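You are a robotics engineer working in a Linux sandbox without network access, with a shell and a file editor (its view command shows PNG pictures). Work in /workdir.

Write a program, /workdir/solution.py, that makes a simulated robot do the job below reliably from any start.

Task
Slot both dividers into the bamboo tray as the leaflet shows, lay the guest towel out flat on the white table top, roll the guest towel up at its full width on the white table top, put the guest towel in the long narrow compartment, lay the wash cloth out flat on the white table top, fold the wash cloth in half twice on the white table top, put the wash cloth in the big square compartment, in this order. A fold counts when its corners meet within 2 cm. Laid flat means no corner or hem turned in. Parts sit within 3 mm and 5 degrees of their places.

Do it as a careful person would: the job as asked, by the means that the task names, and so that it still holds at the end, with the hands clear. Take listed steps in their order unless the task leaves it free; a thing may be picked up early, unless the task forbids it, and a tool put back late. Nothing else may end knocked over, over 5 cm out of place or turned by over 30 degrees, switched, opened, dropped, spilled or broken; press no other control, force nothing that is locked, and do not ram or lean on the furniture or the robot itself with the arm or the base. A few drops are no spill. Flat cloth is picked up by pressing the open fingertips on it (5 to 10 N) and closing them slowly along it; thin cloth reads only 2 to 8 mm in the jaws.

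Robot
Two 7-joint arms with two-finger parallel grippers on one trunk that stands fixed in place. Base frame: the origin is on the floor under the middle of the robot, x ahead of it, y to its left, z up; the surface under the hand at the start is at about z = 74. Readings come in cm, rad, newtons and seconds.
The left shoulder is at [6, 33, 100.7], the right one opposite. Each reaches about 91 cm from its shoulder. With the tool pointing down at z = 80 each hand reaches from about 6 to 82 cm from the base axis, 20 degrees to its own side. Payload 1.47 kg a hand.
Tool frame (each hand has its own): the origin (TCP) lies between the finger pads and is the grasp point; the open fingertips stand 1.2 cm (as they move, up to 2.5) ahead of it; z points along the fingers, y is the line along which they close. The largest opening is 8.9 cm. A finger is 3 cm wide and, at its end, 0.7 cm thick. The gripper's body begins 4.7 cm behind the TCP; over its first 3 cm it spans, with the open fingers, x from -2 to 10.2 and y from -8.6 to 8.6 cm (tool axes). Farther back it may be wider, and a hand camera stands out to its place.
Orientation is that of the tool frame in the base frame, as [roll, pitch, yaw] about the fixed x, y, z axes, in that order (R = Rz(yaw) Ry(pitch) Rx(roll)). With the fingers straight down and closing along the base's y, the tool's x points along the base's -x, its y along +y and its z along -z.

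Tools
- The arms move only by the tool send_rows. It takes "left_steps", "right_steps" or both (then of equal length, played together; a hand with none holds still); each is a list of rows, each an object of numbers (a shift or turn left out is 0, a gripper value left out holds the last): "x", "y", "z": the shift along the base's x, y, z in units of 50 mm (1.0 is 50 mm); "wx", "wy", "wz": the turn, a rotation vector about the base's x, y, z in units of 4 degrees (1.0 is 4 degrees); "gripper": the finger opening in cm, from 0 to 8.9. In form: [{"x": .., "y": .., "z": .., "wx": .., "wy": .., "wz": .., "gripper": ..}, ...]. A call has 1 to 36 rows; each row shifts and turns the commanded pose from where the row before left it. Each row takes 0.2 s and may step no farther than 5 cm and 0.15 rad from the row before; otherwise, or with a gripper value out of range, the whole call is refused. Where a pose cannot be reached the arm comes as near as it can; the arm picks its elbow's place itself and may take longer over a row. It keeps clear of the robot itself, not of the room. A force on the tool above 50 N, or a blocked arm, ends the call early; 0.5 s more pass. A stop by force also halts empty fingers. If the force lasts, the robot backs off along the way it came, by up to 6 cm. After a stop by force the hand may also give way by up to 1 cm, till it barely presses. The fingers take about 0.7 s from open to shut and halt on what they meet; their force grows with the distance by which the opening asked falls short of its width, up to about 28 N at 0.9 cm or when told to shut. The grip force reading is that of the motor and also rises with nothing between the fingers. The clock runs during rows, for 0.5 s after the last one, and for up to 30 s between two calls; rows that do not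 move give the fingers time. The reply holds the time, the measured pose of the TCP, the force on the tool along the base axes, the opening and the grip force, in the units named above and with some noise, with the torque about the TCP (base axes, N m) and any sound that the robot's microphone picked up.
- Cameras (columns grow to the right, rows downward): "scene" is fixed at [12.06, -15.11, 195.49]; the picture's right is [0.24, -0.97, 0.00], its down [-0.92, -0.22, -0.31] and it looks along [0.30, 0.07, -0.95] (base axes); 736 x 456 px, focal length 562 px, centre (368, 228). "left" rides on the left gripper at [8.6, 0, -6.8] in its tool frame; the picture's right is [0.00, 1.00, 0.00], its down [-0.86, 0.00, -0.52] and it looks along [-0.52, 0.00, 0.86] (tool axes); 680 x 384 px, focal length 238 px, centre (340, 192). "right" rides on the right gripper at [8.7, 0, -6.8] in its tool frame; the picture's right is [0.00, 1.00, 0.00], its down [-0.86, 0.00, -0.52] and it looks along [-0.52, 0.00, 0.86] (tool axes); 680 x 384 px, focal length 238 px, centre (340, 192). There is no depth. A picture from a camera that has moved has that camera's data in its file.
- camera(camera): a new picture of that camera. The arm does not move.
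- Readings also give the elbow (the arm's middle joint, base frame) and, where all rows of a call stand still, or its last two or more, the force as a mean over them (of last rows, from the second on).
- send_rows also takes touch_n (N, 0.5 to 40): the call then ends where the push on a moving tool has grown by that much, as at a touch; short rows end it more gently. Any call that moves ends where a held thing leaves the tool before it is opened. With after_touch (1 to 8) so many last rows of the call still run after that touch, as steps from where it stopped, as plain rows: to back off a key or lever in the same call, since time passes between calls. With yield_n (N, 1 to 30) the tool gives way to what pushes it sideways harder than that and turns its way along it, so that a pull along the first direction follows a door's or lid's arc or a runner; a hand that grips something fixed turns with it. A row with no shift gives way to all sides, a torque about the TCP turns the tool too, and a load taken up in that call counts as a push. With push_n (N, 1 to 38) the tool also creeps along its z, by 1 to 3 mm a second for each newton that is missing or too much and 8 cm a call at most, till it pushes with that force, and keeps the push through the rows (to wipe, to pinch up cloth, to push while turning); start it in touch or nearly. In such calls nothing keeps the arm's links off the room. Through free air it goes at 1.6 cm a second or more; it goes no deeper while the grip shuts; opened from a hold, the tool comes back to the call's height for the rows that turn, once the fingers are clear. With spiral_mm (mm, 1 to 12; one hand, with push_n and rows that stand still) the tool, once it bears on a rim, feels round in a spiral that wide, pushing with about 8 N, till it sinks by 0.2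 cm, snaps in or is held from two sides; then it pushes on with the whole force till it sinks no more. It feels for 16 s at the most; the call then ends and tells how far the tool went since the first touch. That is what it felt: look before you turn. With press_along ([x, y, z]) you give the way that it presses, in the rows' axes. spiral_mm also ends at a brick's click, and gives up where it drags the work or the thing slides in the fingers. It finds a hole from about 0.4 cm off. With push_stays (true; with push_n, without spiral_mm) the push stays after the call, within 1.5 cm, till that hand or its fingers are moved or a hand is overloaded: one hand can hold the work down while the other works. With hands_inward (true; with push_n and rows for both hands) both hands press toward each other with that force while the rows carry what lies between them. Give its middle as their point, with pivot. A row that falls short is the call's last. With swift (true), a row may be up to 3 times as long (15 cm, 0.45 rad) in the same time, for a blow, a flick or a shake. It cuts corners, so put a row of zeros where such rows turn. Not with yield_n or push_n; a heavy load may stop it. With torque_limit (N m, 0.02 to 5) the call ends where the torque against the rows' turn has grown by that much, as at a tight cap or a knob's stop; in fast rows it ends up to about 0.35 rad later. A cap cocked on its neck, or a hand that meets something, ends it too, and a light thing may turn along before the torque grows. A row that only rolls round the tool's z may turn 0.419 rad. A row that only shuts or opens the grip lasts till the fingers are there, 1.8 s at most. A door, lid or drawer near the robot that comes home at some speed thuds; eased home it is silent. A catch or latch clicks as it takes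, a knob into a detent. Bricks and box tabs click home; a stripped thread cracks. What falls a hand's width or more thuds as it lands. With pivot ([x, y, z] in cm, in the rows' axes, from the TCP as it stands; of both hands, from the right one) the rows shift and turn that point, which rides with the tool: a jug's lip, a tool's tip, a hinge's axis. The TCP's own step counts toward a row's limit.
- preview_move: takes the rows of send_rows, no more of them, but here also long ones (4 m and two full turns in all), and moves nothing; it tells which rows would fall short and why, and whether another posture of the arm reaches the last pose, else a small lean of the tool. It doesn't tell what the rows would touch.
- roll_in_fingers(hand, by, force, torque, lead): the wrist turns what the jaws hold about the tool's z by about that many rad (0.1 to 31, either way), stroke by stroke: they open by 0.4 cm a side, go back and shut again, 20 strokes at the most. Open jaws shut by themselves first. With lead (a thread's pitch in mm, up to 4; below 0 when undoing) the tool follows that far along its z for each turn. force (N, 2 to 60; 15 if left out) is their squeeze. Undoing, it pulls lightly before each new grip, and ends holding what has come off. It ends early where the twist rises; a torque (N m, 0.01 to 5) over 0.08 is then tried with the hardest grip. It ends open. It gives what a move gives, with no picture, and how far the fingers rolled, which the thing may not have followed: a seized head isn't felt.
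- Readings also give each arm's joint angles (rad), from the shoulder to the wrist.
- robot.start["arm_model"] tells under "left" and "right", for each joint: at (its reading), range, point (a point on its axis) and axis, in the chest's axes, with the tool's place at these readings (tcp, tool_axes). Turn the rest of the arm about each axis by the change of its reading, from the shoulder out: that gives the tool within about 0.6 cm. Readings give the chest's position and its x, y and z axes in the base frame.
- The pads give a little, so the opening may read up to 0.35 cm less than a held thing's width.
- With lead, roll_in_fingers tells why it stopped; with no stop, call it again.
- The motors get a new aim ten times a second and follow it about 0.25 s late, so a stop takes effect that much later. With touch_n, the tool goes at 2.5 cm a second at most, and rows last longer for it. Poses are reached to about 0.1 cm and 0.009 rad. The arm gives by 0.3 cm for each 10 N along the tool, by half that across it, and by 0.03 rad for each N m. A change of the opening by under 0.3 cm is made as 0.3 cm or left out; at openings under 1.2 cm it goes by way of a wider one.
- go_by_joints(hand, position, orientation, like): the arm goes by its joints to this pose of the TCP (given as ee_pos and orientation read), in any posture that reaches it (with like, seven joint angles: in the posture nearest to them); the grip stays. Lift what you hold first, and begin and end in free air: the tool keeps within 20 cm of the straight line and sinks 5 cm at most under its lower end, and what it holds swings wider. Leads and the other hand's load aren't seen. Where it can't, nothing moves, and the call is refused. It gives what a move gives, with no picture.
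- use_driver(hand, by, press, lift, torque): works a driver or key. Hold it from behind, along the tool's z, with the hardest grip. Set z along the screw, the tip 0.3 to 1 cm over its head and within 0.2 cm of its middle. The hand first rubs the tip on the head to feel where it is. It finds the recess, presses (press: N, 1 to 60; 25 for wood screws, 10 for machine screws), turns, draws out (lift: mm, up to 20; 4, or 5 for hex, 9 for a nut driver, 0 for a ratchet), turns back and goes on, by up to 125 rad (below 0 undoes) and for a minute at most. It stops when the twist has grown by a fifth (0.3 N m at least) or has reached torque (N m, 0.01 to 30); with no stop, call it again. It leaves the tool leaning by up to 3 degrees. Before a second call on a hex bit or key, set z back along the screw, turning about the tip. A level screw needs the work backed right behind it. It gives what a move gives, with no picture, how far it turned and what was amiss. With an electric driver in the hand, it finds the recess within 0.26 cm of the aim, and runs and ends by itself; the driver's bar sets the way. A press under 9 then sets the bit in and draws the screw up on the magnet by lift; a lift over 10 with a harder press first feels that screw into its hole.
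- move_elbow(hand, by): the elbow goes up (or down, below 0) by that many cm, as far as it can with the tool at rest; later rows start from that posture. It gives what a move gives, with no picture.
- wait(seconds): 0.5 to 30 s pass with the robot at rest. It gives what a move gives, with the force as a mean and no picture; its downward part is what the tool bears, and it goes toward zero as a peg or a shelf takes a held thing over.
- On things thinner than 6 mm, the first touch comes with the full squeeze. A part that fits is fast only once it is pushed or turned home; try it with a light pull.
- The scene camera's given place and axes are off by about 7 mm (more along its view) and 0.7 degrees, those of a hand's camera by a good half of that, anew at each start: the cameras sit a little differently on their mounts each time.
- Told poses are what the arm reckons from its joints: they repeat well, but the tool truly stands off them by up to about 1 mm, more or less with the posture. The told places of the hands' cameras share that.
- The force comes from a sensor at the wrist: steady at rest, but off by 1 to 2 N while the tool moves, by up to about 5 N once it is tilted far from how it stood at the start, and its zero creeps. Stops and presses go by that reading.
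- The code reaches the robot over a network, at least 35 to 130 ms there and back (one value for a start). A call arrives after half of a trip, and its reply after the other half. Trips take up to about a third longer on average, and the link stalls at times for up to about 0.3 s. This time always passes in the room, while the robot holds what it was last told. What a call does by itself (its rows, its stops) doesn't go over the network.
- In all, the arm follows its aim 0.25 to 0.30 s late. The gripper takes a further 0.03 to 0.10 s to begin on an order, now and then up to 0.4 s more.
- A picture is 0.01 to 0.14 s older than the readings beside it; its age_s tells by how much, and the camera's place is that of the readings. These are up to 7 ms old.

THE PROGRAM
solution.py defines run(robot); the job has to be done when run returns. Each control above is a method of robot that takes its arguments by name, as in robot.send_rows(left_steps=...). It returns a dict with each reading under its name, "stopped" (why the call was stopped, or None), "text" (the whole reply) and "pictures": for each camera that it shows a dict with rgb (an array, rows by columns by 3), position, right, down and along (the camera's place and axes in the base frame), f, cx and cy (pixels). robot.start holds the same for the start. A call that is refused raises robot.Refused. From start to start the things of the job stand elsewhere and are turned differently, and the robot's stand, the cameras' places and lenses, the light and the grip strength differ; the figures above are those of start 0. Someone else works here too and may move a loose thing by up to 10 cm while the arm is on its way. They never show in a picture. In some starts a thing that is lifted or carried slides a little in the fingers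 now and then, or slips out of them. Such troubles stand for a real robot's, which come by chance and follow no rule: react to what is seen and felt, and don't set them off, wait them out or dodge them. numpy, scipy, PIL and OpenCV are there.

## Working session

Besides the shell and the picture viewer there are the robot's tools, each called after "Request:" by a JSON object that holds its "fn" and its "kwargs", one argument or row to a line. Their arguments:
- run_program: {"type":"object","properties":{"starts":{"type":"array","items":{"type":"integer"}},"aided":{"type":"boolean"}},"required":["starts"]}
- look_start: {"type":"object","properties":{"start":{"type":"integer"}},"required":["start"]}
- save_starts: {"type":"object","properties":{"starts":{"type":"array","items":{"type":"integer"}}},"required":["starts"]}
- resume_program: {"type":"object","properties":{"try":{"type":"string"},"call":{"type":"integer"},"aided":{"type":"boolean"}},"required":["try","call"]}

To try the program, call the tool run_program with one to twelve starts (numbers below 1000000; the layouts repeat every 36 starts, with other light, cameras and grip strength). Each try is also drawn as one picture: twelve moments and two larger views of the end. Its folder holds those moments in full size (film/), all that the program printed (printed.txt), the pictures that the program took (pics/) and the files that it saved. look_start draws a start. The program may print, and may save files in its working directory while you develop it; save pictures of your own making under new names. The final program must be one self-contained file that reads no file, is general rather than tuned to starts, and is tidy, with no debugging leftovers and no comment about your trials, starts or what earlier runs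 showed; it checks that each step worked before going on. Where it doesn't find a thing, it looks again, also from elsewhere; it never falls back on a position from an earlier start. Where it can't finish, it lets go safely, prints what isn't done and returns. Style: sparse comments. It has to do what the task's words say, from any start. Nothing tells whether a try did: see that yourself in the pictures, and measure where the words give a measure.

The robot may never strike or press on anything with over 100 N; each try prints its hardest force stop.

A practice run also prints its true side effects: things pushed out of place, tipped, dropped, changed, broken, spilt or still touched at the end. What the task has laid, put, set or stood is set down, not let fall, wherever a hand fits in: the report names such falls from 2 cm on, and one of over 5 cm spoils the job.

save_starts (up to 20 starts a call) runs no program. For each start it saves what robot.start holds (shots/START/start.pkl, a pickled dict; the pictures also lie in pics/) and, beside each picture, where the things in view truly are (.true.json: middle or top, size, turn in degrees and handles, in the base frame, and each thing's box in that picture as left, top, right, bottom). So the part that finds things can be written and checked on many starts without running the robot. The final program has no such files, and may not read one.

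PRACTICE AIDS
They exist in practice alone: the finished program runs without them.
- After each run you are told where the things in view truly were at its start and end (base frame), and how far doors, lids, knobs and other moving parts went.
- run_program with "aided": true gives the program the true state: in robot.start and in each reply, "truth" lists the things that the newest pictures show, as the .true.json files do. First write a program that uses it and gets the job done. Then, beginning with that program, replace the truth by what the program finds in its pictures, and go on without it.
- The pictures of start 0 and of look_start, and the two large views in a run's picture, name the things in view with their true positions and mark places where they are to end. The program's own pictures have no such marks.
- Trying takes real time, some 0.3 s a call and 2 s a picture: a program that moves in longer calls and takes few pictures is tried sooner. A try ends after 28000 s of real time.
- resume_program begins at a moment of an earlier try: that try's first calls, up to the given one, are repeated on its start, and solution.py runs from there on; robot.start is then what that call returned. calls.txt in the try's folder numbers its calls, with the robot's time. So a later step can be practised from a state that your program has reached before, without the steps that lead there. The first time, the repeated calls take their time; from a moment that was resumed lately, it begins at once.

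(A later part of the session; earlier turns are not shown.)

View /workdir/dev/a.png

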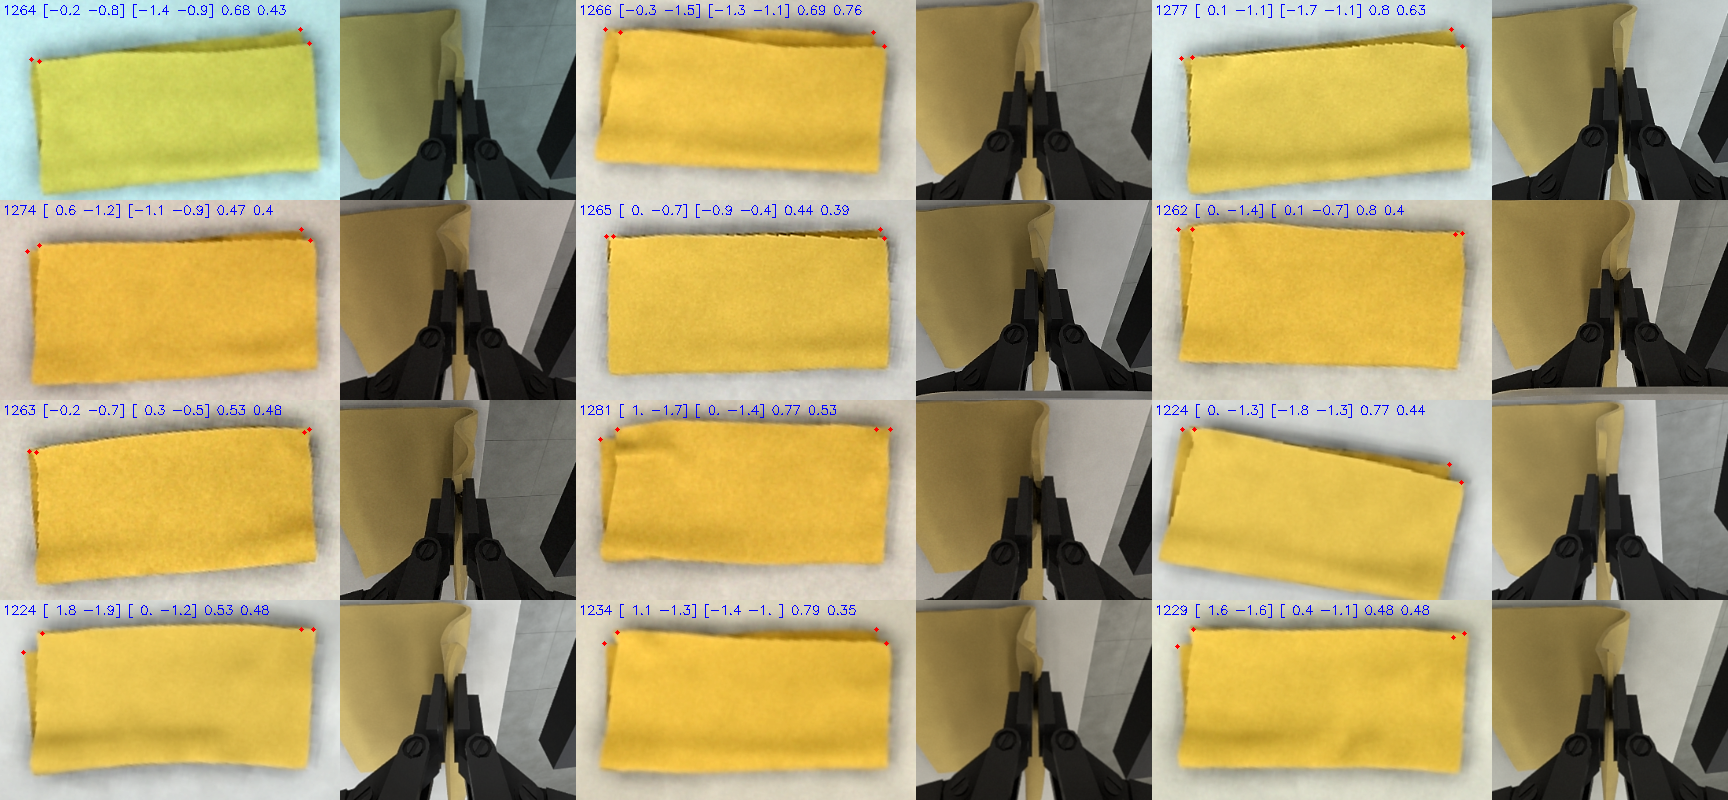

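```bash
cd /workdir; wc -l src/*; cat src/wash.py
```

```text
      0 src/__pycache__
    239 src/bench.py
    575 src/cloth.py
    257 src/core.py
     21 src/main.py
    330 src/sight.py
    146 src/towel.py
     98 src/wash.py
    319 src/wood.py
   1985 total
from towel import *

# ---------------------------------------------------------------- the wash cloth

SQUARE = vec(5.05, -6.5, 0), vec(19.5, 20.0)


class WashCloth(Cloth):
    def __init__(self, bench):
        super().__init__(bench, YELLOW, vec(27.6, 27.6), "wash cloth")

    def raise_edge(self, shape, track, sides, bite, tilt, draw):
        """Lift the edge at the track's start half way over, drawing the cloth back by `draw` first."""
        begin = self.scoop(shape, track, sides, bite, tilt) - draw
        self.stroke(track, {h: (0, t) for h, t in sides.items()},
                    [(begin + draw, 1.5, 0, 0), (begin + 0.8, 3.5, 0, 0), (begin + 3.6, 7, 0, 0),
                     (track.length - draw - 11 - bite, 9, -0.1, 0)], 8)
        self.check_hold(*sides)

    def lay_edge(self, track, goals, bite, height):
        """Bring the held edge down so that it ends at these (s, t)."""
        spots, lean = {h: (s - bite, t) for h, (s, t) in goals.items()}, -0.4
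        self.stroke(track, spots, [(-6.3, 7.5, lean * 0.7, 0), (-2.1, 4.5, lean, 0), (0, height, lean, 0)], 8)
        self.check_hold(*spots)
        self.unhand(track, spots, 0, height, lean, 4.5)
        self.place = track.point(np.mean([s for s, _ in goals.values()]) - 7)

    def first_fold(self, shape):
        """Near hem onto far hem, a little to the right: the second fold moves the inner layer's corner the other way."""
        b, track, sides, bite = self.b, shape.track(AHEAD), {"left": 10.5, "right": -10.5}, 3.1
        draw = max(track.length - track.s_at(max(b.near + 17.5, 51)), 0.5)
        self.raise_edge(shape, track, sides, bite, 0.1, draw)
        b.send({h: [{}] for h in HANDS})
        seen = Shape.of(b.see("right"), self.kind, LYING, Grid.around(track.point(track.length - draw), 24, 0.15))
        if not seen or seen.area < 100:
            raise Slipped(self.name)
        ends = dict(zip(sides, seen.far_edge(track, list(sides.values())) + vec(-0.3, 0.2)))
        across = Track(track.origin, track.v)
        shift = np.clip(seen.ends(across, 2.5 - ends["right"])[0] - shape.ends(across, -2.5)[0], -3, 3)
        self.lay_edge(track, {h: (ends[h], t + shift - 1.0) for h, t in sides.items()}, bite, 1.4)
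        grid = Grid.around(self.look().middle, 22, 0.15)
        shape = Shape.of(self.view, self.kind, TABLE + 0.7, grid)
        track = shape.track(AHEAD)
        even = abs(track.length - 13.7) < 0.7 and abs(track.breadth - 28.2) < 0.8 and max(shape.gaps(track)) < 1.5
        return shape if even and shape.smooth(self.view) else None

    def second_fold(self, shape):
        """The left end onto the right one, held near its loose corners."""
        track, side, bite = shape.track(-LEFTWARD), 4.2, 3.5
        self.b.rest("right")
        self.raise_edge(shape, track, {"left": side}, bite, 0.14, 0)
        self.lay_edge(track, {"left": (shape.ends(track, side)[1] + 0.9, side)}, bite, 1.9)
        self.b.rest("left")
        self.view = self.b.look_down("right", self.place, 30, 0.9)
        return self.tidy(TABLE)

    def tidy(self, base):
        """Its outline in the last view, if it is square and its top layer ends close to the lower ones."""
        shape = Shape.of(self.view, self.kind, base + 1.6, Grid.around(self.place, 17, 0.1))
        top = shape and shape.top_face(self.view)
        if not top:
            return None
        track = shape.track(LEFTWARD)
        across = Track(track.origin, track.v)
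        whole, upper = shape.ends(track, -4), top.ends(track, -3.5)
        short = math.hypot(upper[0] - whole[0], top.ends(across, -4)[0] - shape.ends(across, -3)[0])
        self.measures = vec(np.ptp(whole), np.ptp(upper), upper[0] - whole[0], short, track.breadth, shape.gaps(track)[0], top.area)
        good = (np.ptp(whole) + np.ptp(upper) < 27.9 and short < 2.4 and abs(track.breadth - 14) < 1.1
                and shape.gaps(track)[0] < 1.5 and top.area > 105)
        return shape if good else None

    def shape_up(self, shape):
        """Fold it twice. Returns its outline, or None if its corners do not meet."""
        shape = self.first_fold(shape)
        return shape and self.attempt(self.second_fold, shape)

    WAY, SPOT, PATH, END, SHIFT, OFF, OPENING = 1, (1.0, 1.5), ((-3.5, 7), (-1, 2.8), (0, 1.4)), 1.4, 2.5, -1, 7.5

    def stow(self, shape):
        """Pinch a ridge through all its layers, and lower it so that the hems touch down first and trail."""
        b, track = self.b, shape.track(LEFTWARD)
        line, spot = Track(track.point(track.length / 2), track.v if self.WAY else track.u), self.SPOT
        yaw = b.yaw("right", line.origin, angle(line.v), math.pi)

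        def over(s, z, grip=0.0):
            u = heading(angle(line.u) + wrap(b.tray.yaw - angle(line.u), math.pi / 2))
            tip = at(Track(b.tray.point(SQUARE[0])[:2], u).point(spot[0] + s + self.OFF, spot[1]), FLOOR + z)
            return self.reaching("right", tip, yaw + wrap(angle(u) - angle(line.u)), grip=grip, way=perp(u))

        if not self.pinch({"right": Pinch(line.point(*spot), line.u)}, {"right": yaw}, 8.0, 6, push=8):
            raise Missed(self.name)
        self.stroke(line, {"right": spot}, [(0, 3, 0, 0), (0, 18, 0, 0)], 8)
        self.over_tray(lambda: over(self.PATH[0][0], 18))
        b.go({"right": [over(self.PATH[0][0], 18)] + [over(*p) for p in self.PATH]}, 8)
        b.go({"right": [over(self.SHIFT * k, self.END, 2 + (self.OPENING - 2) * k) for k in np.linspace(0, 1, 8)[1:]] + [over(self.SHIFT, self.END, self.OPENING)]}, 8)
        self.f = b.force('right')
        b.go({"right": over(self.SHIFT, 9, self.OPENING)}, 10)
        return self.in_tray(*SQUARE, 2.0) is not None and self.tidy(FLOOR) is not Nonewc: src/__pycache__: Is a directory
```

```bash
cd /workdir; cat dev/x_stow.py; cat src/main.py; cat dev/drv_full.py; cat dev/clothlog.py
```

```text
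from clothlog import *
H='right'
def shot(c,tag):
    c.b.send({H:[{}]}); im=c.b.picture(H)['rgb'][84:384,170:510].copy(); cv2.putText(im,f'{M[0]+1} {tag} {c.b.width(H):.2f}',(4,18),0,.65,(255,0,0),2); Image.fromarray(im).save(f'm{M[0]+1:02d}a.png')
def placer(c,track,side,k=0):
    b=c.b
    def over(s,z,grip=0.0,lean=0.0):
        u=heading(angle(track.u)+wrap(b.tray.yaw-angle(track.u),math.pi/2))
        tip=at(Track(b.tray.p[:2],u).point(s+k,side),FLOOR+z)
        return c.reaching(H,tip,c.yaws[H]+wrap(angle(u)-angle(track.u)),u*lean,grip=grip,way=perp(u))
    return over
def edge(c,sh,tag,about,bite,side=0.0,tilt=.2):
    b=c.b; track=sh.track(about); k=bite-4.5; over=placer(c,track,side,k)
    s=c.scoop(sh,track,{H:side},bite,tilt); c.w=b.width(H)
    c.stroke(track,{H:(s,side)},[(0,3,0,0),(4,9,0,0),(4,16,0,0)],8); shot(c,tag)
    b.go({H:over(8-k,16)},16)
    b.go({H:[over(8-k,13-k),over(6-k,10.5-k),over(1,6.5),over(-1.5,3.8),over(-2.3,2.0)]},8)
    b.go({H:[over(-2.5,2.0,1.8),over(-3.6,2.2,3.4),over(-4.6,2.6,5),over(-4.6,2.6,5),over(-4.8,9,5)]},4)
def ridge(c,sh,tag,off,push):
    b=c.b; tr=sh.track(LEFTWARD); line=Track(tr.point(tr.length/2),tr.v); spot=(off,1.0)
    c.pinch({H:Pinch(line.point(*spot),line.u)},{H:b.yaw(H,line.origin,angle(line.v),math.pi)},8.0,6,push=8); c.w=b.width(H); z=c.tip(H)[2]-(FLOOR if c.inside else TABLE)
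    over=placer(c,line,spot[1],off)
    c.stroke(line,{H:spot},[(0,3,0,0),(0,14,0,0)],8); shot(c,tag)
    b.go({H:over(-8,14)},16); b.go({H:[over(-8,8.5),over(-5,6.5),over(-1.5,3.5),over(0,z+.3)]},8)
    b.send({H:[{}]+[{"gripper":float(g)} for g in np.linspace(c.w,8.5,8)[1:]]+[{}]},push_n=push)
    b.go({H:moved(b.pose(H),dz=6)},10)
VAR={'S':lambda *a:edge(*a,-LEFTWARD,4.5),'s':lambda *a:edge(*a,-LEFTWARD,3.3),
     'N':lambda *a:edge(*a,AHEAD,4.5),'n':lambda *a:edge(*a,AHEAD,3.3),'V':lambda *a:ridge(*a,1.5,8)}
def mx(c): return distance.pdist(np.array(T(c)['own_corners'])[:,:2]).max()
def stack(c,sh):
    nl,nr,fl,fr=np.array(T(c)['own_corners'])[c.order]; st=np.array([fr,nr,nl,fl]); loc=sh.track(LEFTWARD).local(st[:,:2]); return loc-loc[1:3].mean(0)
def experiment(robot,names):
    b=Bench(robot); t=Towel(b); c=WashCloth(b)
    b.survey(); b.find_lane(); t.park(); i=0
    for n in range(5):
        sh=c.flatten(t,n>0)
        try:
            sh=c.first_fold(sh)
            if not sh and Shape.of(c.view,c.kind).track(AHEAD).length>15: continue
            sh=sh or Shape.of(c.view,c.kind,TABLE+.7)
            c.attempt(c.second_fold,sh); sh=Shape.of(c.view,c.kind,TABLE+1.6); m=mx(c); k=0; c.inside=False
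            if m>3.2: continue
            while m<4.5:
                if b.now['t']>CAP[0]: raise Failed('cap')
                v=names[i%len(names)]; i+=1; k+=1; a=stack(c,sh)
                VAR[v](c,sh,v); c.inside=True; c.place=b.tray.p[:2]; c.view=b.look_down(H,c.place,30); r=c.tidy(FLOOR) is not None
                sh=Shape.of(c.view,c.kind,FLOOR+1.6); tr=sh.track(LEFTWARD); d=stack(c,sh)-a
                off=Track(b.tray.p[:2],tr.u).local(tr.point(tr.length/2))
                log('STOWED',v,k,r,'%.1f>%.1f'%(m,mx(c)),'w',c.w,'%.1fx%.1f'%(tr.length,tr.breadth),'top %.1f'%(T(c)['top_z']-FLOOR),'ds',d[:,0].round(1),'dt',d[:,1].round(1),'off',off.round(1),'img',M[0]); m=mx(c)
            return
        except (Slipped,Blocked) as e: log('EXC',str(e)[:60]); c.set_down()
from wash import *

# ---------------------------------------------------------------- the job


def run(robot):
    bench = Bench(robot)
    towel, wash = Towel(bench), WashCloth(bench)
    steps = [("looking over the table", bench.survey),
             ("slotting the long divider", Slotter(bench, LONG, "long divider").run),
             ("slotting the short divider", Slotter(bench, SHORT, "short divider").run),
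             ("clearing a place for the towel", lambda: (bench.find_lane(), wash.park())),
             ("laying out, rolling and stowing the guest towel", lambda: towel.run(wash)),
             ("laying out, folding and stowing the wash cloth", wash.run)]
    try:
        while steps:
            steps[0][1]()
            steps.pop(0)
    except (Failed, Slipped, Blocked, robot.Refused) as reason:
        print(f"Stopped: {reason}. Not done: " + "; ".join(name for name, _ in steps))
    bench.finish()
import sys; sys.path[:0]=['/workdir/dev']
from clothlog import *
import main
for n in ('locate','pick_standing','pick_lying','slot','seated','drag','run'): trace(Slotter,n)
for n in ('survey','finish'): trace(Bench,n)
def run(robot):
    main.run(robot); log('END')
from hooks import *
from wash import *
import cloth, os
from PIL import Image
START=int(os.getcwd().split('start')[-1]) if 'start' in os.getcwd() else 0
def T(c): return truth().get(c.name)
N=[0]
def label(c,xy):
    t=c.true
    if not t: return '?'
    d=[norm(vec(*k[:2])-xy) for k in t['own_corners']]; i=int(np.argmin(d))
    return f'{i}@{d[i]:.1f}' if d[i]<4 else '-'
def draw(c,shape,extra=None):
    m=shape.middle; g=Grid(m-27,m+27,0.18)
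    im=sample(c.view.pic['rgb'],project(c.view.pic,g.points(LYING))); im=np.clip(im*(200/max(np.percentile(im,85),1)),0,255).astype(np.uint8)[::-1,::-1].copy()
    def uv(p): q=g.cell(p[:2]); return (int(im.shape[1]-q[0]),int(im.shape[0]-q[1]))
    for k in shape.corners: cv2.circle(im,uv(k.xy),int(2+5*k.quality),(0,0,255),1)
    if c.true:
        for i,k in enumerate(c.true['own_corners']): cv2.putText(im,str(i),uv(vec(*k)),0,.5,(255,0,0),1); cv2.circle(im,uv(vec(*k)),2,(255,0,0),-1)
    for h,p in (extra or {}).items(): cv2.line(im,uv(p.xy-p.across*3),uv(p.xy+p.across*3),(255,0,255) if h=='left' else (0,255,255),2)
    cv2.putText(im,f'{N[0]} c{c.at_call} a{shape.area/c.size[0]/c.size[1]:.2f} o{c.true and c.true.get("lies_open")}',(3,14),0,.5,(0,0,0),2)
    Image.fromarray(im).save(f'v{N[0]:02d}{c.name[0]}.png')
_look=Cloth.look
def look(c,*a,**k):
    s=_look(c,*a,**k); c.true=T(c); c.shape=s; N[0]+=1; c.at_call=CALLS[0]; draw(c,s)
    pickle.dump(dict(pic=c.view.pic,true=c.true,white=c.b.white,kind=c.kind,front=c.b.front,lane=c.b.lane,mount=c.b.mount,near=c.b.near,left=c.b.left,tray=c.b.tray),open(f'v{N[0]:02d}.pkl','wb'))
    t=s.track(AHEAD)
    log('look',N[0],c.name[0],f'a{s.area/c.size.prod():.2f}',c.true and c.true.get('lies_open'),f'o{t.origin.round(1)} {math.degrees(angle(t.u)):.0f}d {t.length:.1f}x{t.breadth:.1f} gap{max(s.gaps(t)):.1f}',c.true and c.true.get('top_z')); return s
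Cloth.look=look
_pinch=Cloth.pinch
def pinch(c,p,y,*a,**k):
    draw(c,c.shape,p); r=_pinch(c,p,y,*a,**k); log('pinch',[(label(c,p[h].corner.xy) if p[h].corner else h[0],c.b.width(h),round(norm(c.b.pose(h)[4:6]),2)) for h in p]); return r
Cloth.pinch=pinch
W=lambda c,*a:(fmt(a),[c.b.width(h) for h in HANDS])
trace(Cloth,'pull_taut',W); trace(Cloth,'lay',W); trace(Bench,'find_lane',lambda b:fmt((b.near,b.left,b.front,b.lane)))
_holding=Cloth.holding
def holding(c,*h): r=_holding(c,*h); c.widths=[c.b.width(k) for k in h]; return r
Cloth.holding=holding
M=[0]
def profile(c,track,tag='',s=3.0):
    """side view of the roll's left end"""
    b=c.b; end=track.point(s,track.breadth/2); yaw=angle(track.v)
    b.rest('right')
    b.travel({'left':pose(at(end+track.v*5,85),yaw,-track.v*.3)},92); b.go({'left':pose(at(end+track.v*4.7,80.5),yaw,-track.v*.45)})
    pic=b.picture('left'); M[0]+=1; k=16
    S,Z=np.meshgrid(np.arange(-9,15,1/k),np.arange(82,73,-1/k)); P=np.dstack([end[0]+S*track.u[0],end[1]+S*track.u[1],Z])
    im=sample(pic['rgb'],project(pic,P)); im=np.clip(im*(215/np.percentile(im,90)),0,255).astype(np.uint8)
    for x in range(0,24): cv2.line(im,(x*k,9*k-(10 if x%5==1 else 4)),(x*k,9*k),(255,0,0),1)
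    cv2.putText(im,f'{M[0]} {tag}',(5,16),0,.5,(0,0,255),2); Image.fromarray(im).save(f'p{M[0]:02d}.png')
    b.go({'left':pose(at(end+track.v*5,88),yaw,-track.v*.3)})
def prepared(robot,lane=None):
    resume(robot); b=Bench(robot); RIG[0]=b
    from dv import truth0
    t=truth0(START); tb=t['white table top']['top']; b.near,b.left=tb[0]-35.2,tb[1]+70.3
    b.tray=Box.standing(TRAY,t['bamboo tray']['centre'],math.radians(t['bamboo tray']['yaw']))
    for h in HANDS:
        if b.now[h+'_grasp_force']>8: b.grip[h]=0.0
    if lane is not None: b.front,b.lane=max(b.near+3.5,37),lane
    return b
def calibrated(b,run):
    import glob
    for f in sorted(glob.glob(f'/workdir/runs/{run}/v*.pkl')):
        d=pickle.load(open(f,'rb'))
        if np.abs(d['pic']['right']-pickle.load(open(f,'rb'))['pic']['right']).max()==0 and 'mount' in d: b.mount,b.white,b.front,b.lane,b.near,b.left,b.tray=d['mount'],d['white'],d['front'],d['lane'],d['near'],d['left'],d['tray']; return

def meet(c):
    if not T(c): return log("corners unseen")
    k=np.array(T(c)['own_corners']); d=[round(norm((k[i]-k[j])[:2]),1) for i in range(4) for j in range(i)]
    log('corners',k.tolist(),sorted(d),T(c)['top_z'])
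def snap(b,hand='right'):
    M[0]+=1; Image.fromarray(b.picture(hand)['rgb']).save(f'p{M[0]:02d}.png')
trace(WashCloth,'lay_edge',lambda c,*a:c.widths)
CLOSE=[False]
def order_of(c):
    k=np.array(T(c)['own_corners']); i=np.argsort(k[:,0]); return sorted(i[:2],key=lambda j:-k[j,1])+sorted(i[2:],key=lambda j:-k[j,1])
_f1=WashCloth.first_fold
def first_fold(c,sh):
    c.order=order_of(c) if T(c) else None; r=_f1(c,sh); s=Shape.of(c.view,c.kind,TABLE+.7); t=s.track(AHEAD); e=''
    if T(c) and c.order:
        nl,nr,fl,fr=np.array(T(c)['own_corners'])[c.order]; e=f'{(nl-fl)[:2].round(1)} {(nr-fr)[:2].round(1)}'
    log('FOLD1',r is not None,f'{t.length:.1f}x{t.breadth:.1f} gap{max(s.gaps(t)):.1f}',e); return r
WashCloth.first_fold=first_fold
_ti=WashCloth.tidy
def tidy(c,base):
    c.measures=None; r=_ti(c,base); e=''; M[0]+=1; st=None
    s=Shape.of(c.view,c.kind,base+1.6)
    if T(c) and c.order and s:
        nl,nr,fl,fr=np.array(T(c)['own_corners'])[c.order]; st=np.array([fr,nr,nl,fl]); loc=s.track(LEFTWARD).local(st[:,:2]); loc-=loc.min(0)
        e='max %.1f s%s t%s'%(distance.pdist(loc).max(),loc[:,0].round(1),loc[:,1].round(1))
    log('TIDY' if base==TABLE else 'TRAY',r is not None,None if c.measures is None else c.measures.round(1),e)
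    pickle.dump(dict(top=c.view.raw,white=c.b.white['right'],mount=c.b.mount['right'],stack=st,base=base,place=c.place),open(f'm{M[0]:02d}.pkl','wb'))
    g=Grid.around(c.place,13,.1); im=sample(c.view.pic['rgb'],project(c.view.pic,g.points(base+1.6)))[::-1,::-1].copy()
    cv2.putText(im,f'{M[0]} {r is not None} {e[:8]}',(3,16),0,.6,(0,0,255),2); Image.fromarray(im).save(f'm{M[0]:02d}.png')
    return r
WashCloth.tidy=tidy
_in=Cloth.in_tray
def in_tray(c,*a):
    r=_in(c,*a); log('in_tray',c.name,r,T(c) and T(c)['top_z']); Image.fromarray(c.view.pic['rgb']).save(f't{CALLS[0]:03d}.png'); pickle.dump(dict(pic=c.view.pic,true=T(c),white=c.b.white['right'],tray=c.b.tray),open(f't{CALLS[0]:03d}.pkl','wb'))
    return r
Cloth.in_tray=in_tray
for n in ('flatten','set_down','retrieve','park','slide'): trace(Cloth,n)
trace(Cloth,'shake_out',lambda c,s,l:f'layered={l} {c.widths}')
for k in (Towel,WashCloth): trace(k,'stow'); trace(k,'shape_up')
trace(Towel,'wrap_tail',lambda c,*a:c.widths); trace(Towel,'flip',lambda c,*a:c.widths)
trace(Bench,'refind_tray')
_ch=Cloth.check_hold
def check_hold(c,*h):
    if not c.holding(*h): log('LOST',c.name,h,c.widths)
    _ch(c,*h)
Cloth.check_hold=check_hold
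trace(Towel,'tuck_tail')
PROFILE=[24]
_pr=Towel.progress
def progress(c,lo,hi):
    try: s,t=_pr(c,lo,hi)
    except Slipped: log('BADROLL',lo,round(hi,1)); t=c.shape.track(AHEAD); PROFILE[0] and profile(c,t,'BAD',t.length/2); raise
    if PROFILE[0] and t.length<PROFILE[0]: profile(c,t,f'{t.length:.1f} c{CALLS[0]}',3)
    return s,t
Towel.progress=progress
CAP=[1500]
_l2=Cloth.look
def look2(c):
    if c.b.now['t']>CAP[0]: raise Failed('time cap')
    return _l2(c)
Cloth.look=look2
```

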